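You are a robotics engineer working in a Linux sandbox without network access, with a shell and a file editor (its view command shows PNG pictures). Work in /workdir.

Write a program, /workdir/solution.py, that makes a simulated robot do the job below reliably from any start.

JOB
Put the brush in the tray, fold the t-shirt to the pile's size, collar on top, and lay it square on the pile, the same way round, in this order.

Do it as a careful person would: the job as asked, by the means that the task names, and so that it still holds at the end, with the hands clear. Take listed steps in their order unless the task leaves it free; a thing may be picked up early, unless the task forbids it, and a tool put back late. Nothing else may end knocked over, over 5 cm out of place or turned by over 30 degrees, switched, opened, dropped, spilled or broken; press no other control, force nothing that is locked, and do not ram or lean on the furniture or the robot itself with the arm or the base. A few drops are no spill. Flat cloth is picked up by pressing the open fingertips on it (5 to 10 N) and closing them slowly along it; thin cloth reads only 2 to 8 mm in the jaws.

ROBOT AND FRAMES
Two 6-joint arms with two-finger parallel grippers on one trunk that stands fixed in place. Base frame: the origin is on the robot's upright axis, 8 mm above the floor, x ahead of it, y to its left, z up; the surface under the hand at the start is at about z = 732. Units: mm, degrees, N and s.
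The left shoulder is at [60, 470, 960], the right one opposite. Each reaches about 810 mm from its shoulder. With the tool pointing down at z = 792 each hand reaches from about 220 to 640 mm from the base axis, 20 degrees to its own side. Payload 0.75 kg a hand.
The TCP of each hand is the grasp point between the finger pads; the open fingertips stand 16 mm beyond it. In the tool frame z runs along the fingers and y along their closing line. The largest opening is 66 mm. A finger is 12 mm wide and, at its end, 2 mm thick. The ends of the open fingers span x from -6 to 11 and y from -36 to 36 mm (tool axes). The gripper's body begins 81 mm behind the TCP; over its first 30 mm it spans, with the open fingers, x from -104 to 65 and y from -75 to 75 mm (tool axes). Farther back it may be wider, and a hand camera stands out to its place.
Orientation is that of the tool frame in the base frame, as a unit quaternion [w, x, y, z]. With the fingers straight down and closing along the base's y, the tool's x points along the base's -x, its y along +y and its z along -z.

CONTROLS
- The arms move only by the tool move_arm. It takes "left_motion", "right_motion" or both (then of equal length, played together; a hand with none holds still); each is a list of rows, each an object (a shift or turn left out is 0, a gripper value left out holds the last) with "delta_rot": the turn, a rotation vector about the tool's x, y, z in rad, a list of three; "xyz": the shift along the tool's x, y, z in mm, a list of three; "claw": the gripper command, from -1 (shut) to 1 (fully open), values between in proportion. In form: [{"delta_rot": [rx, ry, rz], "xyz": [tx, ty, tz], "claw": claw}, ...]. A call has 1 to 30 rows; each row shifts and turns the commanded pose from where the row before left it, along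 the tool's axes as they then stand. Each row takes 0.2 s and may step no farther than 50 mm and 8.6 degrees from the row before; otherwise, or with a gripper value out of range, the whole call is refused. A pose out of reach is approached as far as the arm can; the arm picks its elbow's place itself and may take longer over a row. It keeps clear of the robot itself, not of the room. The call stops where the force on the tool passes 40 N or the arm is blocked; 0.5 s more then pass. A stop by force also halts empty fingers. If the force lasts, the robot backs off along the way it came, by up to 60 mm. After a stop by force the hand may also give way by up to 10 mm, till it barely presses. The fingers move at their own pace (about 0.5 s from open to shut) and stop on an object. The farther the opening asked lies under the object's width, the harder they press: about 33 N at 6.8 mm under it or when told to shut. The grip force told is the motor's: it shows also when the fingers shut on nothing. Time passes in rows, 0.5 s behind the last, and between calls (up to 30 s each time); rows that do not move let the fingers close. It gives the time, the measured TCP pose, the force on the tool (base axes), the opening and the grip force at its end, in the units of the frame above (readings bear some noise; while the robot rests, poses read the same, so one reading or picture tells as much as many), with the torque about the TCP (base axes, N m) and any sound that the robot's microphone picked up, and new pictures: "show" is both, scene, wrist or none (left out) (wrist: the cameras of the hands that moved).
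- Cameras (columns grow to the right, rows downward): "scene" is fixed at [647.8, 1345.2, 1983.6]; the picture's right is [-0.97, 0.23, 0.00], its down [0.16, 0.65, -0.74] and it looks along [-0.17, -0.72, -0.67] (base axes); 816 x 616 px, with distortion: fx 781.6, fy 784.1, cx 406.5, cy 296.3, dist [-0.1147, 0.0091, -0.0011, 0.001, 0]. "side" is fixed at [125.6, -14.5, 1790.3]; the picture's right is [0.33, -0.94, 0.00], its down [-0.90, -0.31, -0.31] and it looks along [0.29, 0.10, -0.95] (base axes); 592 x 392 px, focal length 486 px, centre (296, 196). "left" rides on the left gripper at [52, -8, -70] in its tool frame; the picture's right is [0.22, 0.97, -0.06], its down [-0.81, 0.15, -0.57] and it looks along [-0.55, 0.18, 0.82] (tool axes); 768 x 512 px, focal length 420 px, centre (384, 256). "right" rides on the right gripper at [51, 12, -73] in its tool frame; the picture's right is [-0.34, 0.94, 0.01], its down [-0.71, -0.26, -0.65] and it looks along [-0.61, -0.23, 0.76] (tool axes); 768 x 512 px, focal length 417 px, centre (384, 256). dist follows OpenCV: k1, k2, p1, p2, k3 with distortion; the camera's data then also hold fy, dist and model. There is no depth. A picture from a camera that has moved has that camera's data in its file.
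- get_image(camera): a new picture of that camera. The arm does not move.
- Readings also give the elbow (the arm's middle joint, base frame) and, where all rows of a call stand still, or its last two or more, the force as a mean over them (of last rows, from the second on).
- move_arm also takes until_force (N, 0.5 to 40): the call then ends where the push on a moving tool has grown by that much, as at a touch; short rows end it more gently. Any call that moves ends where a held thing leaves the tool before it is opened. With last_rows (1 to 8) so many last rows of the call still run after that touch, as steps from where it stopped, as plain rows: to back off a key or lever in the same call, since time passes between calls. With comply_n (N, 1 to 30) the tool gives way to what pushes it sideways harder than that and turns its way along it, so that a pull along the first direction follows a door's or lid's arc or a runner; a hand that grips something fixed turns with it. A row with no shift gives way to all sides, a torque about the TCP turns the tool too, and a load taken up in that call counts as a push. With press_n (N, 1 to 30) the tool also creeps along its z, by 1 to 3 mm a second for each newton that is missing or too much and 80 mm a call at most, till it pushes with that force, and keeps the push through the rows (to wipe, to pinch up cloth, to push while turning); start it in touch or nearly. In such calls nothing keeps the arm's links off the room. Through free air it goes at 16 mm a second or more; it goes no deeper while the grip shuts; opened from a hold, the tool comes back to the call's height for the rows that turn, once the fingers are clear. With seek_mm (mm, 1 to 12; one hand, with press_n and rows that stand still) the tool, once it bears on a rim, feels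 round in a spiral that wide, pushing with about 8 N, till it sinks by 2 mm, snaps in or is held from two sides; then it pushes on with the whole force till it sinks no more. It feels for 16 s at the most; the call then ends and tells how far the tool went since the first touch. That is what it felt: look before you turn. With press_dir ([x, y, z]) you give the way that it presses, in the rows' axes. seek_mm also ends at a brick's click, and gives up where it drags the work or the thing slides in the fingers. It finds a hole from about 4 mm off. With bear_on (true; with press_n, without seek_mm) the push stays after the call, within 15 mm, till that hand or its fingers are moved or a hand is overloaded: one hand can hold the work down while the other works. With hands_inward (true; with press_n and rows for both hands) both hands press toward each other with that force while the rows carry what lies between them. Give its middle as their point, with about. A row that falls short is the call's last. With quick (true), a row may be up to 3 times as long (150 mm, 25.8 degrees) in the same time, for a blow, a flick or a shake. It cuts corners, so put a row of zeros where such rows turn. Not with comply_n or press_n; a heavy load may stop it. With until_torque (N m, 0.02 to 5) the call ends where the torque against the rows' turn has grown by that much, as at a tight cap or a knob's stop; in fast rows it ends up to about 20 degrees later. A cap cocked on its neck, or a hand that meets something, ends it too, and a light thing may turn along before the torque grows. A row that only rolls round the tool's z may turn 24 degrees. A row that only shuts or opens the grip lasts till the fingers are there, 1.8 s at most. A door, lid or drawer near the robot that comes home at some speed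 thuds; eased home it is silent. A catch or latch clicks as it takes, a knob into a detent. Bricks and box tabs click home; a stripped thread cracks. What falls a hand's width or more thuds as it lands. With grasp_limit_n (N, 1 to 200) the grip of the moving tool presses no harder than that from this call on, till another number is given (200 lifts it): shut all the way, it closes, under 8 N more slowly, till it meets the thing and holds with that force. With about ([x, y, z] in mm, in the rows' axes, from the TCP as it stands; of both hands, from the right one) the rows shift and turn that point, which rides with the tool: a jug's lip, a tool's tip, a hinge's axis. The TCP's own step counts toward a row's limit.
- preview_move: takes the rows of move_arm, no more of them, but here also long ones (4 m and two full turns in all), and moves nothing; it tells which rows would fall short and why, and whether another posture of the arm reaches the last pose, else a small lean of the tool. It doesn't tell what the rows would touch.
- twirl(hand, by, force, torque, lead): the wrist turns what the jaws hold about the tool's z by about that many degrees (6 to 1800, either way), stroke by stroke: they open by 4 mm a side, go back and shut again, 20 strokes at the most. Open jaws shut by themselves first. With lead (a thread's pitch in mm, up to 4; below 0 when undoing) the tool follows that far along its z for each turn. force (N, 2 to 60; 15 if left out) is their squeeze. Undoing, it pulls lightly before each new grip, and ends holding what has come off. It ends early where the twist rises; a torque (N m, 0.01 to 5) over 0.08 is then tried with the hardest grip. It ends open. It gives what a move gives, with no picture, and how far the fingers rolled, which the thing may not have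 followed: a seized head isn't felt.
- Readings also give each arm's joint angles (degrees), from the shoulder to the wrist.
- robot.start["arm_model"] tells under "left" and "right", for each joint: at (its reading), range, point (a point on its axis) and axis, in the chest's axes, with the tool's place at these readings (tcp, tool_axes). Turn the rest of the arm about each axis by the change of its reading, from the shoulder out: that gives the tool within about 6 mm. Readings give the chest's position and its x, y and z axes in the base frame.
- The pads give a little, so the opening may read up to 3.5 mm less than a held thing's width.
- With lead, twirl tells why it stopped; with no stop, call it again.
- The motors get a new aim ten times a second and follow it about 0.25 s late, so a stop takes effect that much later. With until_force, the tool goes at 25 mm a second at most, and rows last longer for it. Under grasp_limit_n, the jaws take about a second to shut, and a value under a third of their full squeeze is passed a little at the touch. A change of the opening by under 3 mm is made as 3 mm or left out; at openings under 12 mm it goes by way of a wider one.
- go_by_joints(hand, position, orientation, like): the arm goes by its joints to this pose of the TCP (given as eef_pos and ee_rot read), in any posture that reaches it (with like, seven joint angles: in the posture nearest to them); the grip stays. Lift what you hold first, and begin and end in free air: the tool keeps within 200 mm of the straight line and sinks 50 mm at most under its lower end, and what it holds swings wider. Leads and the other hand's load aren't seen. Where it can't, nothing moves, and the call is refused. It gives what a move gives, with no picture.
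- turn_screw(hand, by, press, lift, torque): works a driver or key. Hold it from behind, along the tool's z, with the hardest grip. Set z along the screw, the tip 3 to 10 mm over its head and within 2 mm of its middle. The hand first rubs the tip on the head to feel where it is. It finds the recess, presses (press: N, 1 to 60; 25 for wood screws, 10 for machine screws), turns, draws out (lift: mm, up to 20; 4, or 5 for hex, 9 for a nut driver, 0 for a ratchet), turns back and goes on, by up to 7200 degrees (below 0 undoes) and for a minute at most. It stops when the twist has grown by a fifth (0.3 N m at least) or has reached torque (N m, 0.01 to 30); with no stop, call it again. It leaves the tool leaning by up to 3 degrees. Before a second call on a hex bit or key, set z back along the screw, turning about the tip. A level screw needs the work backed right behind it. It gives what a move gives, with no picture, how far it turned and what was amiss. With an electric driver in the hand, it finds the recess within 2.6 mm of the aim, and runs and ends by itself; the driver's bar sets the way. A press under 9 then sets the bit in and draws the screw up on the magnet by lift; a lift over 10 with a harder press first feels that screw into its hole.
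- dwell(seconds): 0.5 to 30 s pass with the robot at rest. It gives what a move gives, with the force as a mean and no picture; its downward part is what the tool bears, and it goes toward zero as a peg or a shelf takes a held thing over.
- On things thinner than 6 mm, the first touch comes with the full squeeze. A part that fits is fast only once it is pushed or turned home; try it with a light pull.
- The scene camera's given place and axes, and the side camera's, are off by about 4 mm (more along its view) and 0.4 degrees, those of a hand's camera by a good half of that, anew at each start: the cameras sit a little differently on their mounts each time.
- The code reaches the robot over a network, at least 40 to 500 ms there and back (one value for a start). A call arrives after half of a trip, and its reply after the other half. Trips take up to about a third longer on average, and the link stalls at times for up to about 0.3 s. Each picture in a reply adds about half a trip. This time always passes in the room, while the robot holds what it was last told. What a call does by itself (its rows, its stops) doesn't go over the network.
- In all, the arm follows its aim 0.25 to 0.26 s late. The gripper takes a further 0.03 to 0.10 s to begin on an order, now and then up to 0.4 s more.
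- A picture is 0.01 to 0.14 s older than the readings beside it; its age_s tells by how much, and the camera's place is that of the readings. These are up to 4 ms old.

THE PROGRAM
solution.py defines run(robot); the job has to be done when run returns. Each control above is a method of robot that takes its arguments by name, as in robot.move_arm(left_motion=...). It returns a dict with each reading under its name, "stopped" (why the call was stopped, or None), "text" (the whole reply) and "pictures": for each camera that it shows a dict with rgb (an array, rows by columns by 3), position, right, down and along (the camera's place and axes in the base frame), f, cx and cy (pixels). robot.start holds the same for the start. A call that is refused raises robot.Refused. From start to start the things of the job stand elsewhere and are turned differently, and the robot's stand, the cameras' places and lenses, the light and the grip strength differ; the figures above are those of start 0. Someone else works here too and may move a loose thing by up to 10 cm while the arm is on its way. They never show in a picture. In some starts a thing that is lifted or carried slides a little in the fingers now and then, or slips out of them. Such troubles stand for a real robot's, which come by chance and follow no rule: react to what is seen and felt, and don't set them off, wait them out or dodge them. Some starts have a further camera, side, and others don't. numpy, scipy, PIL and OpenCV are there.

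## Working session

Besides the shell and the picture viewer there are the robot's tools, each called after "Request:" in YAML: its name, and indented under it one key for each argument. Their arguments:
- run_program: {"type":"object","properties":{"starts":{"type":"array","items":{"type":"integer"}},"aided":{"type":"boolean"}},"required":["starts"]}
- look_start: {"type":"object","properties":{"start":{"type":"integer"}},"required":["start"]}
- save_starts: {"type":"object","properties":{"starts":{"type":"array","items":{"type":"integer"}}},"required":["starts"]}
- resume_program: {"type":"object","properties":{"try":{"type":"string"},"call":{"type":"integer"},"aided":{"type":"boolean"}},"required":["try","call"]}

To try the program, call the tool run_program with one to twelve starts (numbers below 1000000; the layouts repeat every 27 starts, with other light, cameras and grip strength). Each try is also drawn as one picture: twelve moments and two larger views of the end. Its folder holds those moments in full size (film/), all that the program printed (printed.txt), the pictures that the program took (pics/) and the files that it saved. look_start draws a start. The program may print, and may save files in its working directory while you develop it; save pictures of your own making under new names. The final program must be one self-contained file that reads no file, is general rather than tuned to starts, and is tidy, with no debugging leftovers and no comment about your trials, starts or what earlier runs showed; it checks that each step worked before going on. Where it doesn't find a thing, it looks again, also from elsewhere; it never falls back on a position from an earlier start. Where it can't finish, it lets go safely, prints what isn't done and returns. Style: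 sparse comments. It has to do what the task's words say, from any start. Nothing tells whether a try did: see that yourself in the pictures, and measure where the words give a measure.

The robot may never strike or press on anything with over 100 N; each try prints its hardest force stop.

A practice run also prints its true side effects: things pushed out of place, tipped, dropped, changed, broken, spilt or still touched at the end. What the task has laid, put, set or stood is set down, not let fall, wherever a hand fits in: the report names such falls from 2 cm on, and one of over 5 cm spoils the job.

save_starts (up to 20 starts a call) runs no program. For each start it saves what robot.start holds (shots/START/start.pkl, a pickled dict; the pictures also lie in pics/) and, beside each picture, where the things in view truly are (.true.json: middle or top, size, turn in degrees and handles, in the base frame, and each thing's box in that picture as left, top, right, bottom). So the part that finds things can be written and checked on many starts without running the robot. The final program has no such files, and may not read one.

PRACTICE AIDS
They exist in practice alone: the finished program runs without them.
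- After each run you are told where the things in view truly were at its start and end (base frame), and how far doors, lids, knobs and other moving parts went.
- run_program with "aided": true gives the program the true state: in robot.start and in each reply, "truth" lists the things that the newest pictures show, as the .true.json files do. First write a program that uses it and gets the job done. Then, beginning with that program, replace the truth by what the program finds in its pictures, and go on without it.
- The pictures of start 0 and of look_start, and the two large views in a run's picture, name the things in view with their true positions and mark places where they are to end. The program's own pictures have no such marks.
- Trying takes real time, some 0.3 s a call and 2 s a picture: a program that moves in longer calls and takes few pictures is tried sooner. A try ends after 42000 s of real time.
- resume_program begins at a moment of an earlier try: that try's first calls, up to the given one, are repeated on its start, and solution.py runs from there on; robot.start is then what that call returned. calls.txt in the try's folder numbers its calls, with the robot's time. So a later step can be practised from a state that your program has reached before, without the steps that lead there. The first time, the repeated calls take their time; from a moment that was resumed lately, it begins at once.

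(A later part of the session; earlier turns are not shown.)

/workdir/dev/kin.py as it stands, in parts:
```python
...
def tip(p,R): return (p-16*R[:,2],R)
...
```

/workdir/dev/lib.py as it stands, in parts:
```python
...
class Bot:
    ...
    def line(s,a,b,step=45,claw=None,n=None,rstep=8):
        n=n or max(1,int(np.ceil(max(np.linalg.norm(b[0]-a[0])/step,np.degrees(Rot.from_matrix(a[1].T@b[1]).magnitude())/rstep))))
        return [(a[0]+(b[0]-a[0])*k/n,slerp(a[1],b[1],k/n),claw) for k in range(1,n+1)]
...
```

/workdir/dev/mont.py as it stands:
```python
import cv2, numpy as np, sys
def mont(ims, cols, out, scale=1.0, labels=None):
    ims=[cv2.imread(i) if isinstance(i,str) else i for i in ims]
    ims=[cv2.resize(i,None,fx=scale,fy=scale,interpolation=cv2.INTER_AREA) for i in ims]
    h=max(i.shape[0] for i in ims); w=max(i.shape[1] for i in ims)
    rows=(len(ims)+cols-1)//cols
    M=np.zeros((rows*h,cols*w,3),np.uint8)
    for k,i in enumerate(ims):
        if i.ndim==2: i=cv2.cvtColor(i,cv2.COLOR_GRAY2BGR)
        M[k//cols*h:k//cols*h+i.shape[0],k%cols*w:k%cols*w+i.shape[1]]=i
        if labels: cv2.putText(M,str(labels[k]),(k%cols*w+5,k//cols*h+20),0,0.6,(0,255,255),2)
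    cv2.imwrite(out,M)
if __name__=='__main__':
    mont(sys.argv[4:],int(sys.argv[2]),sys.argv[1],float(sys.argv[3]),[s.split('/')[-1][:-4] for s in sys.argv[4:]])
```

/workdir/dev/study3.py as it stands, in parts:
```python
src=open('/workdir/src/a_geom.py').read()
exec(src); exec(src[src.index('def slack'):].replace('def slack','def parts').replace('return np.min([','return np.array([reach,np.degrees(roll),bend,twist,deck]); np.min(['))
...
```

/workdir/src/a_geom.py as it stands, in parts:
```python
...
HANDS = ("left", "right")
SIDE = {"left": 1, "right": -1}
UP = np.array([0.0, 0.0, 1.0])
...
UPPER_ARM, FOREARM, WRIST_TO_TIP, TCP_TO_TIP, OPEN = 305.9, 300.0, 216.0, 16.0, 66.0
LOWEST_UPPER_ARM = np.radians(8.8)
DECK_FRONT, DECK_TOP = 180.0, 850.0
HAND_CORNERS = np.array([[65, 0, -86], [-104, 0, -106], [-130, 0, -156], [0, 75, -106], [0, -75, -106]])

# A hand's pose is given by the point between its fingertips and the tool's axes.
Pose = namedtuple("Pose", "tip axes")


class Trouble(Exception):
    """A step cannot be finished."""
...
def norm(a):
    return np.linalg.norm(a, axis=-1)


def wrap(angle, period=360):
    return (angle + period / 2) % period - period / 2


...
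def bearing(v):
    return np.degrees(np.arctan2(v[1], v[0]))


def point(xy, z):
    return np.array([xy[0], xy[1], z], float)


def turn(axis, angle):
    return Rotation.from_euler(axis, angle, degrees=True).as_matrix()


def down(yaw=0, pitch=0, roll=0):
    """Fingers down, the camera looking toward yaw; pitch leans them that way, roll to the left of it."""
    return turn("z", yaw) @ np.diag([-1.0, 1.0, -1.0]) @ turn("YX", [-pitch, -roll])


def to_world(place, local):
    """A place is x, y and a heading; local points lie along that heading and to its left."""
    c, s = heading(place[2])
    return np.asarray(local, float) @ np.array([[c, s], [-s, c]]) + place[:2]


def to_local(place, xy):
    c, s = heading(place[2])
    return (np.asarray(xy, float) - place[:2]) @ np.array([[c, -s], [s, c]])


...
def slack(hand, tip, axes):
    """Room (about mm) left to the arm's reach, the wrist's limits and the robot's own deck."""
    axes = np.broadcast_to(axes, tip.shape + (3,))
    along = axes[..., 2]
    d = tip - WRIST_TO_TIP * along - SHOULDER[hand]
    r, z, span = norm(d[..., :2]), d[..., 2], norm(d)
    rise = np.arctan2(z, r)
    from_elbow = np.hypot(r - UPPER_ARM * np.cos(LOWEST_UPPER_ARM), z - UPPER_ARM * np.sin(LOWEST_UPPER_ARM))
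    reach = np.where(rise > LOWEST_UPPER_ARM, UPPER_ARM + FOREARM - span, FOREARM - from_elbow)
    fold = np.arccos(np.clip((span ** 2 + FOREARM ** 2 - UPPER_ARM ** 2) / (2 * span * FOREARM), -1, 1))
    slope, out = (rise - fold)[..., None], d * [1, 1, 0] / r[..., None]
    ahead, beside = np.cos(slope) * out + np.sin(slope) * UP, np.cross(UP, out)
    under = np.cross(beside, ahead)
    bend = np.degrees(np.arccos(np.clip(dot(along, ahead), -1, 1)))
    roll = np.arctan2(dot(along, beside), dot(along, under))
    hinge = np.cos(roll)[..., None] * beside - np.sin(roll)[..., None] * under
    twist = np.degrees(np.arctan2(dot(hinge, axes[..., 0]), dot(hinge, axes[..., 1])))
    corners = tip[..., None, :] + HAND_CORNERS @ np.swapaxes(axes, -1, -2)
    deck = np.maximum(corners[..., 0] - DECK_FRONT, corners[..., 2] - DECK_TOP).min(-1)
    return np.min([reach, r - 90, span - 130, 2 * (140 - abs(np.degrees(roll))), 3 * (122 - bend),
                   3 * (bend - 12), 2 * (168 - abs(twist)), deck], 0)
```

```bash
cd /workdir && python3 - <<'EOF'
s=open('src/a_geom.py').read()
s=s.replace('''    corners = tip[..., None, :] + HAND_CORNERS @ np.swapaxes(axes, -1, -2)
    deck = np.maximum(corners[..., 0] - DECK_FRONT, corners[..., 2] - DECK_TOP).min(-1)
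''','').replace("3 * (bend - 12), 2 * (168 - abs(twist)), deck], 0)","4 * (bend - 8), 2 * (168 - abs(twist))], 0)")
s=s.replace("left to the arm's reach, the wrist's limits and the robot's own deck.","left to the arm's reach and to the wrist's limits.")
s=s.replace('''DECK_FRONT, DECK_TOP = 180.0, 850.0
HAND_CORNERS = np.array([[65, 0, -86], [-104, 0, -106], [-130, 0, -156], [0, 75, -106], [0, -75, -106]])
''','''HAND_CORNERS = np.array([[65, 0, -82], [-104, 0, -112], [-125, 0, -150], [0, 75, -100], [0, -75, -100],
                         [0, 50, -45], [0, -50, -45], [40, 0, -230], [-40, 0, -230]])
''').replace('''Pose = namedtuple("Pose", "tip axes")
''','''Pose = namedtuple("Pose", "tip axes")
Block = namedtuple("Block", "place half top")
DECK = Block(np.zeros(3), (170, 900), 843)
''')
s+='''

def clearance(tip, axes, blocks):
    corners = tip[..., None, :] + HAND_CORNERS @ np.swapaxes(axes, -1, -2)
    gaps = []
    for block in blocks:
        beside = abs(to_local(block.place, corners[..., :2])) - block.half
        gaps.append(np.maximum(np.maximum(beside[..., 0], beside[..., 1]), corners[..., 2] - block.top).min(-1))
    return np.min(gaps, 0)


def strain(hand, tip, axes, blocks=()):
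    """Cost of a pose: nothing with room to spare, steeply more toward the arm's limits and toward obstacles."""
    room = np.minimum(slack(hand, tip, axes), 2 * clearance(tip, axes, [DECK, *blocks]))
    return (np.maximum(35 - room, 0) / 20) ** 2 + (room < 5) * UNFIT
'''
s=s.replace("LOWEST_UPPER_ARM = np","UNFIT = 1000.0\nLOWEST_UPPER_ARM = np")
open('src/a_geom.py','w').write(s)
EOF
cat > src/b_plan.py <<'EOF'


# ---------------------------------------------------------------- two-handed routes

# One station of both hands along a fold line. The place's heading points from that line into the
# shirt; roll is the lean wanted in that direction, and leeway how far the hands may depart from it.
Station = namedtuple("Station", "place z roll leeway")

ROLLS, PITCHES, SKEWS = np.arange(-10, 81, 10), np.arange(-20, 41, 10), np.arange(-30, 31, 10)
LEANS = {h: np.array([[[[turn("y", -roll) @ down(facing * SIDE[h] + skew, pitch) for skew in SKEWS]
                        for pitch in PITCHES] for roll in ROLLS] for facing in (-90, 90)]) for h in HANDS}
LEAN_STEPS = [np.where(abs(d) > most, UNFIT, (d / scale) ** 2) for d, scale, most in (
    (ROLLS[:, None] - ROLLS, 25, 20), (PITCHES[:, None] - PITCHES, 8, 10), (SKEWS[:, None] - SKEWS, 14, 10))]


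def cheapest_leans(costs):
    """Cheapest smooth sequence through costs[station, facing, roll, pitch, skew]."""
    totals = [costs[0]]
    for cost in costs[1:]:
        best = totals[-1]
        for step in LEAN_STEPS:
            best = (np.moveaxis(best, 1, -1)[..., None] + step).min(-2)
        totals.append(best + cost)
    picks, change = [], 0
    for total in totals[::-1]:
        facing, i, j, k = pick = np.unravel_index(np.argmin(total + change), total.shape)
        picks.append(pick)
        change = sum(np.ix_(1e9 * (np.arange(2) != facing), LEAN_STEPS[0][i], LEAN_STEPS[1][j], LEAN_STEPS[2][k]))
    return totals[-1].min(), picks[::-1]


def route(stations, grips, blocks):
    """Cost and poses of both hands through the stations; grips tells where each holds along the line."""
    frames = turn("z", [[s.place[2]] for s in stations])
    roll, pitch, skew = np.ix_(ROLLS, PITCHES, SKEWS)
    liking = np.array([((roll - s.roll) / s.leeway) ** 2 + (skew / (s.leeway + 4)) ** 2 + (pitch / (3 * s.leeway)) ** 2
                       for s in stations])[:, None]
    tips, costs, bulge = {}, {}, {}
    for h in HANDS:
        tips[h] = np.array([point(to_world(s.place, (0, grips[h])), s.z) for s in stations])
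        axes = frames[:, None, None, None, None] @ LEANS[h]
        everywhere = np.broadcast_to(tips[h][:, None, None, None, None], axes.shape[:-1])
        costs[h] = liking + strain(h, everywhere, axes, blocks)
        bulge[h] = (-SIDE[h] * LEANS[h][..., 1, :] @ HAND_CORNERS.T).max(-1)
    between = grips["left"] - grips["right"] - 12
    options = []
    for share in (0.3, 0.4, 0.5, 0.6, 0.7):
        options.append({h: cheapest_leans(costs[h] + UNFIT * (bulge[h] > part * between))
                        for h, part in zip(HANDS, (share, 1 - share))})
    best = min(options, key=lambda o: o["left"][0] + o["right"][0])
    poses = {h: [Pose(tip, frame @ LEANS[h][pick]) for tip, frame, pick in zip(tips[h], frames, best[h][1])]
             for h in HANDS}
    route.last = best
    return best["left"][0] + best["right"][0], poses


def shifted(place, ahead, left=0, angle=0):
    return np.append(to_world(place, (ahead, left)), place[2] + angle)


# Fingertip path that lays the hanging shirt down in a Z: ahead of the package's middle, height, roll, leeway.
LAY = [(-150, 415, 35, 40), (-30, 365, 40, 40), (36, 300, 45, 35), (102, 233, 50, 30), (85, 178, 50, 30),
       (0, 130, 40, 25), (-60, 75, 40, 20), (-92, 24, 40, 12)]
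TAKE = [(-135, 60, 35, 30), (-135, 16, 35, 8), (-92, 2, 35, 6), (-85, 90, 40, 30)]


def stations_over(place, z, table):
    return [Station(shifted(place, ahead), z + height, roll, leeway) for ahead, height, roll, leeway in table]
EOF
cat > dev/study2.py <<'EOF'
exec(open('/workdir/src/a_geom.py').read()+open('/workdir/src/b_plan.py').read())
import time
T=Block(np.zeros(3),(2000,2000),737); G={'left':110,'right':-110}
t=time.time(); n=0
ys=range(-260,-90,30)
for nm,W,z0 in (('lay',LAY,780),('grasp',TAKE,737)):
  print(nm,list(ys),'for x=420,460,500,540,580')
  for th in (-45,-30,-15,0,15,30):
    print('%4d'%th,' | '.join(' '.join('%2d'%min(99,route(stations_over(np.array([x,y,th]),z0,W),G,[T])[0]) for y in ys) for x in (420,460,500,540,580)).replace('99',' .')); n+=30
print((time.time()-t)/n)
print((-LEANS['left'][...,1,:]@HAND_CORNERS.T).max(-1)[:,0,:,3].round())
EOF
python3 dev/study2.py
```

```text
lay [-260, -230, -200, -170, -140, -110] for x=420,460,500,540,580
 -45  .  .  .  .  8  6 |  .  .  .  .  .  6 |  .  .  .  .  .  . |  .  .  .  .  .  . |  .  .  .  .  .  .
 -30  .  . 10  6  4  4 |  .  .  .  8  5  3 |  .  .  .  .  .  6 |  .  .  .  .  .  . |  .  .  .  .  .  .
 -15  .  7  4  2  1  1 |  .  .  6  4  2  1 |  .  .  .  7  4  2 |  .  .  .  .  9  5 |  .  .  .  .  .  .
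   0  5  4  2  2  1  0 |  9  5  3  2  1  1 |  .  9  6  3  3  1 |  .  . 13  6  4  3 |  .  .  .  .  8  6
  15  .  8  6  5  3  2 |  .  8  5  4  3  2 |  . 10  6  4  4  2 |  .  .  8  5  4  3 |  .  . 15  8  5  4
  30  .  .  .  .  . 10 |  .  .  .  .  .  6 |  .  .  .  .  .  6 |  .  .  .  .  .  6 |  .  .  .  .  .  7
grasp [-260, -230, -200, -170, -140, -110] for x=420,460,500,540,580
 -45  6  4  4  4  4  5 |  5  4  3  3  3  3 |  .  6  4  2  2  2 |  .  . 11  4  3  2 |  .  .  .  .  4  4
 -30  8  7  7  7  7  7 |  4  3  2  2  2  2 | 10  4  3  2  2  2 |  .  6  4  3  2  2 |  .  . 11  4  3  3
 -15 12 12 12 12 12 12 |  4  3  3  3  3  3 |  8  4  3  3  3  3 | 23  6  4  3  3  3 |  . 18  5  4  3  3
   0 12 11 11 11 11 10 |  8  4  3  3  3  3 |  9  5  4  3  3  3 | 16  8  5  4  4  4 |  . 15  8  6  5  4
  15 27 24 22 20 17 13 | 14  9  6  5  4  3 |  . 11  8  6  5  5 |  . 13  9  7  6  5 |  .  . 13  9  6  5
  30  . 51 48 34 26 21 |  . 30 18 13  7  7 |  .  . 15 11  8  5 |  .  . 26 12  8  5 |  .  .  . 15 10  8
0.01717319753434923
[[169. 149. 125.  97.  66.  34.   8.]
 [ 33.  50.  65.  79. 116. 150. 178.]]
```

```bash
cd /workdir && cat > src/c_arms.py <<'EOF'


# ---------------------------------------------------------------- moving the arms

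def glide(a, b, share):
    swing = Rotation.from_matrix(a.axes.T @ b.axes).as_rotvec()
    return Pose(a.tip + share * (b.tip - a.tip), a.axes @ Rotation.from_rotvec(share * swing).as_matrix())


def rows_needed(a, b, step):
    angle = np.degrees(Rotation.from_matrix(a.axes.T @ b.axes).magnitude())
    return max(1, int(np.ceil(max(norm(b.tip - a.tip) / step, angle / 8))))


def raised(pose, by):
    return Pose(pose.tip + by * UP, pose.axes)


def lean_and_yaw(axes):
    pivot = np.cross(axes[:, 2], UP)
    lean = pivot / max(norm(pivot), 1e-9) * np.arccos(np.clip(-axes[2, 2], -1, 1))
    return lean, bearing(-Rotation.from_rotvec(-lean).apply(axes[:, 0]))


def flight(hand, a, b, floor):
    """Waypoints from a to b that stay above floor and turn the wrist the way its limits allow."""
    (lean_a, yaw_a), (lean_b, yaw_b) = lean_and_yaw(a.axes), lean_and_yaw(b.axes)
    start, end = (point(p.tip, max(p.tip[2], floor)) for p in (a, b))
    s = np.linspace(0, 1, 25)[:, None]
    arch, short = 4 * s * (1 - s), wrap(yaw_b - yaw_a)
    options = []
    for sweep, upright, bow in itertools.product((short, short - 360 * np.sign(short)), (0, 1), (0, 70, -70)):
        tips = start + s * (end - start) + arch * (bow, 0, 0)
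        leans = Rotation.from_rotvec((lean_a + s * (lean_b - lean_a)) * (1 - upright * arch))
        axes = leans.as_matrix() @ turn("z", yaw_a + s * sweep) @ down()
        cost = strain(hand, tips, axes).mean() + abs(sweep) / 100 + 0.2 * upright + abs(bow) / 300
        options.append((cost, [Pose(*p) for p in zip(tips, axes)]))
    return min(options, key=lambda o: o[0])[1] + [b]


class Arms:
    def __init__(self, robot):
        self.robot, self.state = robot, robot.start
        self.aim = {h: self.pose(h) for h in HANDS}

    def pose(self, hand):
        axes = Rotation.from_quat(np.roll(self.state[hand + "_ee_rot"], -1)).as_matrix()
        return Pose(np.array(self.state[hand + "_eef_pos"]) + TCP_TO_TIP * axes[:, 2], axes)

    def width(self, hand):
        return self.state[hand + "_width"]

    def play(self, paths, widths=None, **options):
        """One row for each pose of the paths. Tells whether all of them ran."""
        count = len(next(iter(paths.values())))
        for first in range(0, count, 30):
            motions = {h + "_motion": [] for h in paths}
            for h, i in itertools.product(paths, range(first, min(first + 30, count))):
                a, b = self.aim[h], paths[h][i]
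                shift = b.tip - a.tip - TCP_TO_TIP * (b.axes - a.axes)[:, 2]
                row = {"xyz": (shift @ a.axes).tolist(),
                       "delta_rot": Rotation.from_matrix(a.axes.T @ b.axes).as_rotvec().round(7).tolist()}
                if widths:
                    row["claw"] = 2 * widths[min(i, len(widths) - 1)] / OPEN - 1
                motions[h + "_motion"].append(row)
                self.aim[h] = b
            self.state = self.robot.move_arm(**motions, **options)
            if self.state["stopped"] or "out of reach" in self.state["text"]:
                self.aim.update({h: self.pose(h) for h in paths})
                return False
        return True

    def follow(self, routes, step=45, width=None, **options):
        """Takes the hands through their waypoints together, by at most step mm a row."""
        routes = {h: [self.aim[h], *waypoints] for h, waypoints in routes.items()}
        lengths = np.max([[max(norm(b.tip - a.tip) / step, Rotation.from_matrix(a.axes.T @ b.axes).magnitude() / 0.14)
                           for a, b in zip(r, r[1:])] for r in routes.values()], 0) + 1e-6
        marks = np.append(0, np.cumsum(lengths))
        count = int(np.ceil(marks[-1]))
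        spots = np.interp(np.linspace(0, marks[-1], count + 1)[1:], marks, np.arange(len(marks))) - 1e-9
        paths = {h: [glide(r[int(s)], r[int(s) + 1], s % 1) for s in spots] for h, r in routes.items()}
        return self.play(paths, None if width is None else [width], **options)

    def settle(self, goals, within=1.5):
        """Makes up for what the soft joints leave the hands short of their goals."""
        for _ in range(3):
            off = [h for h in goals if norm(self.pose(h).tip - goals[h].tip) > within]
            if not off:
                break
            self.aim.update({h: self.pose(h) for h in off})
            self.follow({h: [goals[h]] for h in off}, step=20)
        self.aim.update({h: self.pose(h) for h in goals})

    def fly(self, goals, floor, width=None):
        for _ in range(3):
            if self.follow({h: flight(h, self.aim[h], goal, floor) for h, goal in goals.items()}, width=width):
                return
        if any(norm(self.pose(h).tip - goal.tip) > 30 for h, goal in goals.items()):
            raise Trouble("an arm is held up on its way")
EOF
cat > dev/spy.py <<'EOF'


# ---------------------------------------------------------------- development only
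import os, pickle, time
np.set_printoptions(linewidth=200, suppress=True, precision=1)


class Spy:
    """Wraps the robot: logs stops, keeps the truth, stores pictures."""
    def __init__(s, robot):
        s.r = robot; s.start = robot.start; s.Refused = robot.Refused; s.T = {}; s.t0 = time.time(); s.n = 0; s.calls = 0
        s.last = robot.start; s.tag = 'start'; s.note(robot.start); globals()['SPY'] = s

    def note(s, r):
        for t in r.get('truth', []):
            n = t['name']
            if n == 'tray' and 'top' in t: continue
            if n == 'blue work t-shirt': n = 'shirt'
            if n.startswith('folded'): continue
            s.T[n] = t
        zt = s.T.get('tray', {}).get('foot_top_z', [738])[0]
        for t in r.get('truth', []):
            if t['name'].startswith('folded'): s.T['pile' if t['centre'][2] > zt + 21 else 'pile0'] = t
        for c, p in (r.get('pictures') or {}).items():
            q = dict(p); q['jpg'] = cv2.imencode('.png', q.pop('rgb'), [cv2.IMWRITE_PNG_COMPRESSION, 1])[1]
            pickle.dump((q, dict(s.T), {k: v for k, v in s.last.items() if k not in ('pictures', 'truth', 'arm_model')}), open('snap_%03d_%s_%s.pkl' % (s.n, s.tag, c), 'wb')); s.n += 1

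    def __getattr__(s, name):
        def call(**kw):
            r = getattr(s.r, name)(**kw); s.calls += 1
            if 'left_eef_pos' in r:
                s.last = r
                odd = [l[:170] for l in r['text'].split('\n') if not l.startswith(('left_', 'right_', 't:', 'chest', 'stops so far')) and 'allow a turn' not in l and 'pics/' not in l and 'truth' not in l]
                if odd: print('   !', s.calls, s.tag, odd)
                pickle.dump((name, kw, {k: v for k, v in r.items() if k != 'pictures'}), open('log.pkl', 'ab'))
            s.note(r)
            return r
        return call

    def log(s, tag, hs=HANDS, aim=None):
        r = s.last; s.tag = tag; o = []
        for h in hs:
            ax = Rotation.from_quat(np.roll(r[h + '_ee_rot'], -1)).as_matrix(); tip = r[h + '_eef_pos'] + 16 * ax[:, 2]
            o.append('%s %s%s F%s w%.1f g%.0f' % (h[0], tip.round().astype(int), ' e%s' % (tip - aim[h].tip).round().astype(int) if aim else '', np.round(r[h + '_ft_force']).astype(int), r[h + '_width'], r[h + '_finger_force']))
        print('%-7s #%d t=%.0f/%d' % (tag, s.calls, r['t'], time.time() - s.t0), *o, flush=True)

    def place(s, n):
        t = s.T[n]
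        if n != 'shirt': return np.array([*t['centre'][:2], wrap(t['yaw'] + 90)])
        c = np.array(t['corners'])[:, :2]; m = c.mean(0)
        es = [c[i] - c[i - 1] + c[i - 3] - c[i - 2] for i in range(4)]
        return np.array([*m, bearing(max(es, key=lambda e: e @ (t['neck'][:2] - m) / norm(e)))])
EOF
cat > dev/e9.py <<'EOF'
VIEWS = np.array([down(y, p, r) for y in range(-180, 180, 15) for p in range(-30, 31, 10) for r in (-30, -15, 0, 15, 30)])
def run(robot):
    S = Spy(robot); A = Arms(S); zt = S.T['tray']['foot_top_z'][0]; table = Block(np.zeros(3), (2e3, 2e3), zt)
    mount = {}
    for h in HANDS:
        c = robot.start['pictures'][h]; p = A.pose(h)
        d = c['along'] - .15 * c['down']; mount[h] = ((c['position'] - p.tip) @ p.axes, d / norm(d) @ p.axes)
    def vantage(h, xy, dist):
        o, d = mount[h]; tips = point(xy, zt) - VIEWS @ (o + dist * d)
        tilt = np.degrees(np.arccos(-(VIEWS @ d)[:, 2])); turnby = np.degrees(Rotation.from_matrix(A.aim[h].axes.T @ VIEWS).magnitude())
        cost = strain(h, tips, VIEWS, [table]) + (tilt / 20) ** 2 + (turnby / 90) ** 2
        i = cost.argmin(); print('  view', h, xy, round(cost[i], 1), 'tilt', round(tilt[i]), 'turn', round(turnby[i])); return Pose(tips[i], VIEWS[i])
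    def shot(tag, cams):
        S.tag = tag
        for c in cams: S.get_image(camera=c)
    A.fly({'left': vantage('left', (400, 330), 400), 'right': vantage('right', (480, -480), 430)}, zt + 150); shot('wide', ['left', 'right', 'scene', 'side'])
    sh = S.place('shirt')
    A.fly({'left': vantage('left', S.place('tray')[:2], 240), 'right': vantage('right', S.place('pile')[:2], 380)}, zt + 150); shot('near', HANDS)
    A.fly({'left': vantage('left', sh[:2] + (0, 60), 430), 'right': vantage('right', S.place('brush')[:2], 260)}, zt + 150); shot('mid', HANDS)
    side = 1 if sh[1] > 0 else -1
    pl = shifted(shifted(sh, 0, 0, -90 * side), -117)
    c, R = route([Station(pl, zt + z, 0, l) for z, l in ((110, 6), (35, 6), (-16, 6))], {'left': 105, 'right': -105}, [table]); print(c)
    if c < UNFIT:
        A.fly({h: R[h][0] for h in HANDS}, zt + 110); S.log('h110', aim=A.aim); shot('h110', HANDS)
        A.follow({h: [R[h][1]] for h in HANDS}); g = dict(A.aim); S.log('h35', aim=g); A.settle(g); S.log('h35', aim=g); shot('h35', ['left', 'right', 'side'])
    spots = {'left': to_world(sh, (-60, -380)), 'right': to_world(sh, (-135, 275))}
    A.fly({h: Pose(point(spots[h], zt + 25), down()) for h in HANDS}, zt + 130); S.log('over', aim=A.aim); shot('over', HANDS)
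    for h in HANDS:
        A.follow({h: [raised(A.aim[h], -50)]}, step=5, until_force=8); S.log('touch', [h]); print('   z-zt', round(A.pose(h).tip[2] - zt, 1))
    shot('touch', HANDS)
EOF
cat src/a_geom.py src/b_plan.py src/c_arms.py dev/spy.py dev/e9.py > solution.py
```

```text
(no output)
```

Request:
run_program:
  starts: [0,9]
  aided: true

```text
start 0: the program ran to its end; ended at 34 s after 28 calls; force stops 0; side effects: none; picture: runs/013_start0/film.png
truly, at the start (base frame, mm): brush middle [715.0, -241.0, 752.0], turned -118.0 degrees; tray top [277.0, 380.0, 736.0], turned -86.0 degrees; blue work t-shirt middle [431.0, 59.0, 737.0], its own corners (two of the hem, then the upper outer ends) [[301.0, -164.0, 734.0], [274.0, 263.0, 735.0], [377.0, 375.0, 735.0], [417.0, -262.0, 735.0]], the middle of its top edge [283.0, 49.0, 741.0], 59% lying open; tray middle [277.0, 380.0, 743.0], turned -86.0 degrees; folded blue work t-shirt middle [423.0, -415.0, 764.0], turned -88.0 degrees; folded blue work t-shirt middle [435.0, -427.0, 743.0], turned -91.0 degrees
truly, at the end (base frame, mm): brush middle [715.0, -241.0, 752.0], turned -118.0 degrees; tray top [277.0, 380.0, 736.0], turned -86.0 degrees; blue work t-shirt middle [431.0, 59.0, 737.0], its own corners (two of the hem, then the upper outer ends) [[301.0, -164.0, 734.0], [274.0, 263.0, 735.0], [377.0, 375.0, 735.0], [417.0, -262.0, 735.0]], the middle of its top edge [283.0, 49.0, 741.0], 59% lying open; tray middle [277.0, 380.0, 743.0], turned -86.0 degrees; spray bottle middle [807.0, -59.0, 867.0], turned -161.0 degrees; folded blue work t-shirt middle [423.0, -415.0, 764.0], turned -88.0 degrees; folded blue work t-shirt middle [435.0, -427.0, 743.0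], turned -91.0 degrees; ear plug carton middle [851.0, -225.0, 762.0], turned -67.0 degrees; glasses case middle [687.0, -477.0, 751.0], turned -80.0 degrees; ear plug carton middle [859.0, -351.0, 760.0], turned -139.0 degrees; glasses case middle [772.0, -491.0, 751.0], turned -84.0 degrees; glasses case middle [829.0, -487.0, 751.0], turned -84.0 degrees; ear plug carton middle [898.0, -453.0, 762.0], turned -86.0 degrees
  view left (400, 330) 0.2 tilt 7 turn 25
  view right (480, -480) 0.4 tilt 10 turn 31
  view left [277. 380.] 0.1 tilt 7 turn 0
  view right [ 423. -415.] 0.0 tilt 2 turn 10
  view left [428.  118.5] 0.1 tilt 7 turn 15
  view right [ 715. -241.] 1.2 tilt 15 turn 69
11.884427867966455
h110    #12 t=16/11 l [334 -61 839] e[ 3  4 -3] F[-7 17  0] w65.9 g0 r [541 -53 841] e[ 0 -2 -1] F[-14 -14   0] w65.9 g0
h35     #15 t=18/13 l [336 -65 770] e[5 0 3] F[ 1 -3  3] w65.9 g0 r [544 -50 774] e[4 1 7] F[3 1 3] w65.9 g0
h35     #18 t=21/15 l [329 -63 760] e[-1  2 -7] F[  9 -17  -2] w65.9 g0 r [538 -53 763] e[-2 -1 -4] F[-2 -2  0] w65.9 g0
over    #22 t=28/20 l [467 431 760] e[  4 -10   3] F[3 0 3] w65.9 g0 r [ 581 -197  765] e[ 0 10  8] F[3 3 2] w65.9 g0
   ! 25 over ["stopped in row 9 (left hand): the force on the tool changed by as much as was asked; the commanded pose now lies on the row's line, as far along as the tool got"]
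touch   #25 t=31/22 l [466 431 733] F[2 0 2] w65.9 g0
   z-zt 1.2
   ! 26 touch ["stopped in row 5 (right hand): the force on the tool changed by as much as was asked; the commanded pose now lies on the row's line, as far along as the tool got"]
touch   #26 t=33/23 r [ 579 -198  754] F[-10  -5  -1] w65.9 g0
   z-zt 22.1

start 9: the program ran to its end; ended at 17 s after 18 calls; force stops 0; side effects: none; picture: runs/013_start9/film.png
truly, at the start (base frame, mm): brush middle [624.0, -437.0, 747.0], turned -13.0 degrees; tray top [315.0, 177.0, 735.0], turned -96.0 degrees; blue work t-shirt middle [411.0, -166.0, 735.0], its own corners (two of the hem, then the upper outer ends) [[244.0, -363.0, 732.0], [293.0, 63.0, 733.0], [413.0, 155.0, 734.0], [341.0, -479.0, 734.0]], the middle of its top edge [264.0, -149.0, 739.0], 59% lying open; tray middle [315.0, 177.0, 743.0], turned -96.0 degrees; folded blue work t-shirt middle [320.0, -656.0, 762.0], turned -97.0 degrees; folded blue work t-shirt middle [331.0, -669.0, 741.0], turned -100.0 degrees; glasses case middle [647.0, -750.0, 804.0], turned -5.0 degrees; glasses case middle [550.0, -763.0, 749.0], turned -109.0 degrees; ear plug carton middle [805.0, -549.0, 761.0], turned -95.0 degrees; spray bottle middle [787.0, -259.0, 865.0], turned -56.0 degrees; ear plug carton middle [787.0, -666.0, 761.0], turned -93.0 degrees; glasses case middle [708.0, -773.0, 749.0], turned -94.0 degrees
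truly, at the end (base frame, mm): brush middle [624.0, -437.0, 747.0], turned -13.0 degrees; tray top [315.0, 177.0, 735.0], turned -96.0 degrees; blue work t-shirt middle [411.0, -166.0, 735.0], its own corners (two of the hem, then the upper outer ends) [[244.0, -363.0, 732.0], [293.0, 63.0, 733.0], [413.0, 155.0, 734.0], [341.0, -479.0, 734.0]], the middle of its top edge [264.0, -149.0, 739.0], 59% lying open; tray middle [315.0, 177.0, 743.0], turned -96.0 degrees; folded blue work t-shirt middle [320.0, -656.0, 762.0], turned -97.0 degrees; folded blue work t-shirt middle [331.0, -669.0, 741.0], turned -100.0 degrees; ear plug carton middle [805.0, -549.0, 761.0], turned -95.0 degrees; glasses case middle [550.0, -763.0, 749.0], turned -109.0 degrees; spray bottle middle [787.0, -259.0, 865.0], turned -56.0 degrees; ear plug carton middle [787.0, -666.0, 761.0], turned -93.0 degrees; glasses case middle [708.0, -773.0, 749.0], turned -94.0 degrees
  view left (400, 330) 0.1 tilt 5 turn 19
  view right (480, -480) 0.5 tilt 5 turn 58
  view left [315. 177.] 0.1 tilt 5 turn 0
  view right [ 320. -656.] 0.1 tilt 5 turn 0
  view left [ 408.  -105.8] 0.9 tilt 12 turn 68
  view right [ 624. -437.] 0.1 tilt 5 turn 15
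1052.6787369352169
over    #12 t=11/9 l [510 200 761] e[-1 -5  6] F[ 1 -1  3] w65.9 g0 r [ 515 -456  764] e[ 4 -1  9] F[ 2 -1  2] w65.9 g0
   ! 15 over ["stopped in row 9 (left hand): the force on the tool changed by as much as was asked; the commanded pose now lies on the row's line, as far along as the tool got"]
touch   #15 t=14/12 l [507 202 731] F[-6  4  1] w65.9 g0
   z-zt 1.1
   ! 16 touch ["stopped in row 10 (right hand): the force on the tool changed by as much as was asked; the commanded pose now lies on the row's line, as far along as the tool got"]
touch   #16 t=17/13 r [ 516 -456  731] F[-1  0  3] w65.9 g0
   z-zt 1.3
```

```bash
cd /workdir && cat > dev/tools.py <<'EOF'
import sys,glob,pickle,cv2,numpy as np
sys.path.insert(0,'/workdir/dev')
from mont import mont
np.set_printoptions(linewidth=200,suppress=True,precision=1)
def load(f):
    c,T,r=pickle.load(open(f,'rb')); c['rgb']=cv2.imdecode(c.pop('jpg'),1); c['name']=f.split('_')[-1][:-4]; return c,T,r
def files(*gs): return [f for g in gs for f in sorted(glob.glob('/workdir/runs/'+g))]
def log(run):
    f=open(files(run+'/log.pkl')[0],'rb'); o=[]
    while True:
        try: o.append(pickle.load(f))
        except EOFError: return o
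def label(f): return f.split('/')[-2].split('start')[-1]+' '+f.split('snap_')[-1][:-4]
def bright(i): return np.clip(i*(215/np.percentile(i,98)),0,255).astype(np.uint8)
if __name__=='__main__':
    cols,S=map(int,sys.argv[1:3]); fs=files(*sys.argv[3:])
    mont([bright(cv2.resize(load(f)[0]['rgb'][:,:,::-1],(S,S*2//3),interpolation=cv2.INTER_AREA)) for f in fs],cols,'/tmp/a.png',1.0,[label(f) for f in fs])
EOF
python3 dev/tools.py 5 340 '013_start0/snap_00[4-9]*' '013_start0/snap_01*'; python3 - <<'EOF'
import sys; sys.path.insert(0,'/workdir/dev'); from tools import *
from scipy.spatial.transform import Rotation
for n,kw,r in log('013_start0')[3:9]:
    for h in ('left','right'):
        ax=Rotation.from_quat(np.roll(r[h+'_ee_rot'],-1)).as_matrix(); m=kw.get(h+'_motion',[])
        print(r['t'],h,len(m),ax@np.sum([x['xyz'] for x in m],0) if m else '',np.degrees(ax@np.sum([x['delta_rot'] for x in m],0)) if m else '',np.array(r[h+'_eef_pos']),np.array(r[h+'_joint angles']))
EOF
```

```text
16.0 left 25 [ -65.6   48.2 -263.9] [  18.9   -5.2 -195.6] [331.1 -61.5 854.7] [  66.3   58.5    0.    34.4  -10.    84.6 -108.7]
16.0 right 25 [-190.    26.1 -114.1] [-53.3 -19.3  78.8] [535.2 -53.4 856.1] [ 45.2  56.1   0.   40.3 -13.6  69.3  45.2]
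17.9 left 2 [  0.9   0.4 -75. ] [0. 0. 0.] [332.9 -64.9 785.4] [  66.3   62.7    0.    39.3  -10.5   74.6 -107.8]
17.9 right 2 [  0.1   0.6 -75. ] [0. 0. 0.] [538.5 -50.7 789.3] [ 45.2  61.5   0.   42.9 -14.6  61.1  47.1]
18.8 left 1 [-5.  -0.3 -2.6] [-0.3  0.7  0.2] [330.4 -63.6 780. ] [  66.3   62.8    0.    40.2  -10.1   74.  -107.2]
18.8 right 1 [-3.7 -1.2 -7.3] [-0.4  0.   0.1] [536.5 -53.7 778.9] [ 45.2  61.5   0.   44.9 -15.3  59.3  47.8]
19.7 left 1 [-2.5 -1.5  2.8] [-0.4  0.1 -0.3] [327.2 -63.9 777.5] [  66.5   62.8    0.    40.6   -9.6   73.8 -107.1]
19.7 right 1 [-1.7  1.8  3.1] [-0.1 -0.1  0.2] [533.8 -52.9 778.5] [ 45.5  61.5   0.   44.9 -15.4  59.8  48. ]
20.7 left 1 [ 0.7 -1.3  5.3] [-0.2 -0.4 -0.4] [326.8 -63.1 775.8] [  66.5   62.8    0.    41.    -9.7   73.6 -107.1]
20.7 right 1 [1.  1.  3.5] [ 0.3 -0.2  0.1] [533.1 -53.  778.5] [ 45.6  61.5   0.   44.9 -15.4  59.9  48.1]
28.0 left 27 [-346.5   81.1  -25.5] [ -6.9   5.6 176. ] [467.2 431.8 776.3] [  4.4  29.5   0.  106.6   2.8  43.6   1.4]
28.0 right 27 [  79.  -152.7   -4.5] [-0.4 19.7 -3.3] [ 580.5 -197.6  780.9] [27.5 61.8  0.  41.5  0.5 75.9 26.7]
```

View /tmp/a.png

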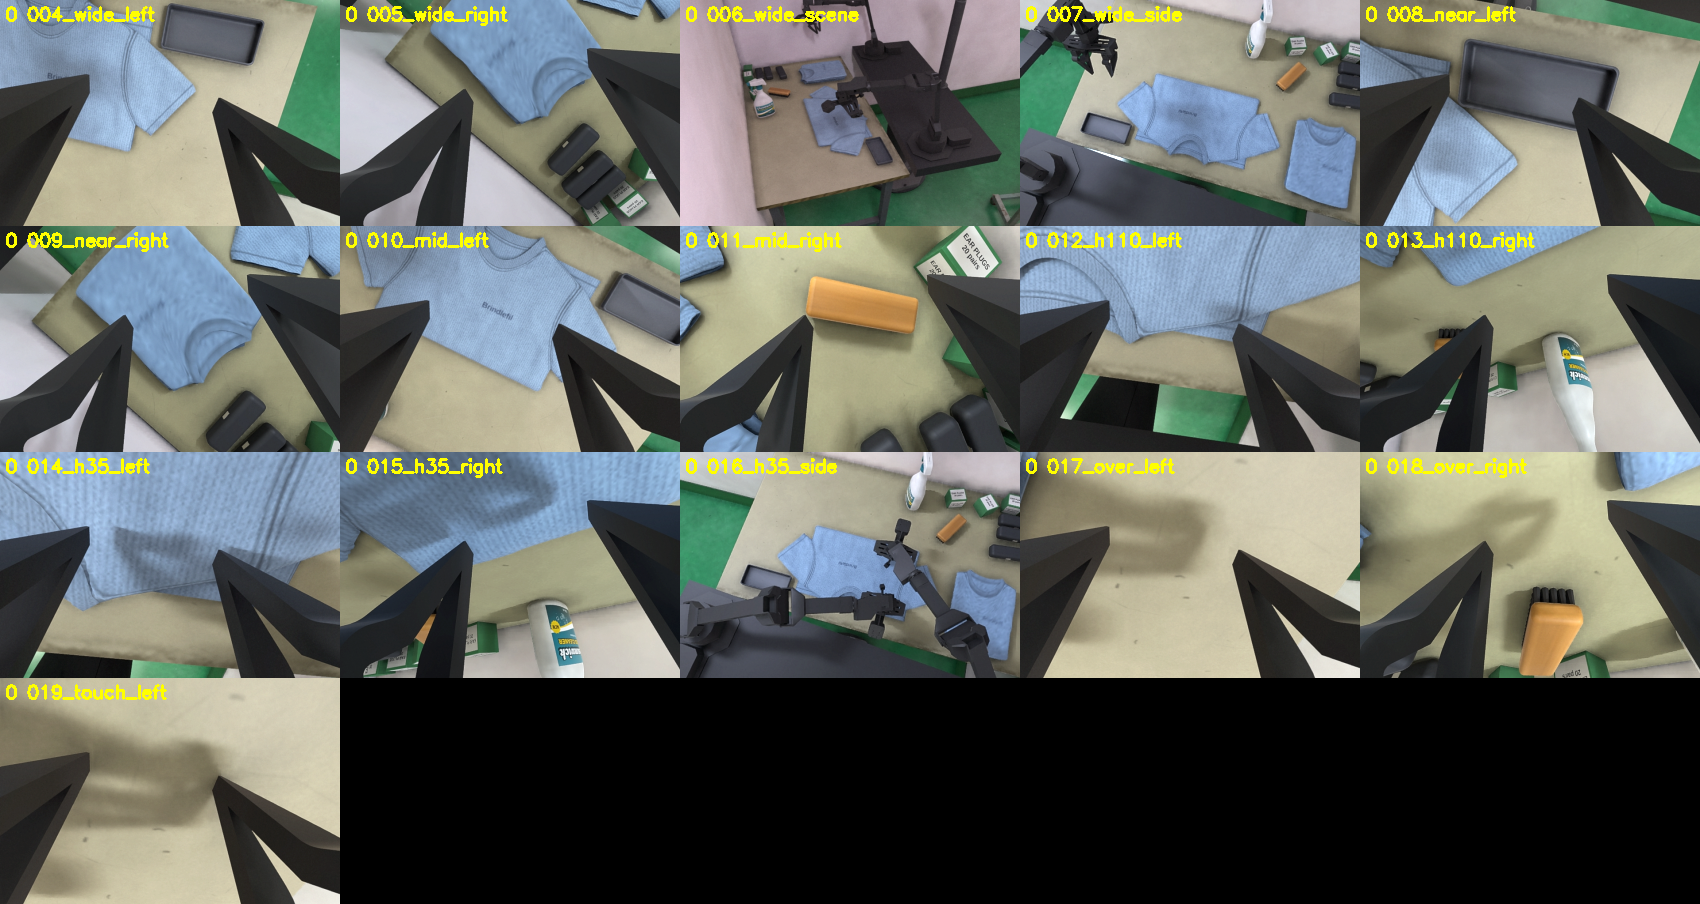

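```bash
cd /workdir && python3 - <<'EOF'
s=open('dev/e9.py').read()
s=s.replace("side = 1 if sh[1] > 0 else -1","side = 1 if sh[1] > -20 else -1").replace("{'left': 105, 'right': -105}","{'left': 95, 'right': -95}")
s=s.replace("; print('  view', h, xy, round(cost[i], 1), 'tilt', round(tilt[i]), 'turn', round(turnby[i]))","")
s=s.replace("S.log('h35', aim=g); A.settle(g); ","").replace("S.log('h110', aim=A.aim); ","").replace("S.log('over', aim=A.aim); shot('over', HANDS)","").replace("    shot('touch', HANDS)\n","").replace("['left', 'right', 'side'])","HANDS)")
s=s[:s.index("    for h in HANDS:\n        A.follow")]+'''    o = []
    for k in range(7):
        A.follow({h: [raised(A.aim[h], -8)] for h in HANDS}, step=4.1); o.append([[A.pose(h).tip[2] - zt, A.state[h + '_ft_force'][2]] for h in HANDS])
    print(*np.array(o).reshape(7, 4).T.round().astype(int))
'''
open('dev/e9.py','w').write(s)
EOF
cat src/a_geom.py src/b_plan.py src/c_arms.py dev/spy.py dev/e9.py > solution.py
```

```text
(no output)
```

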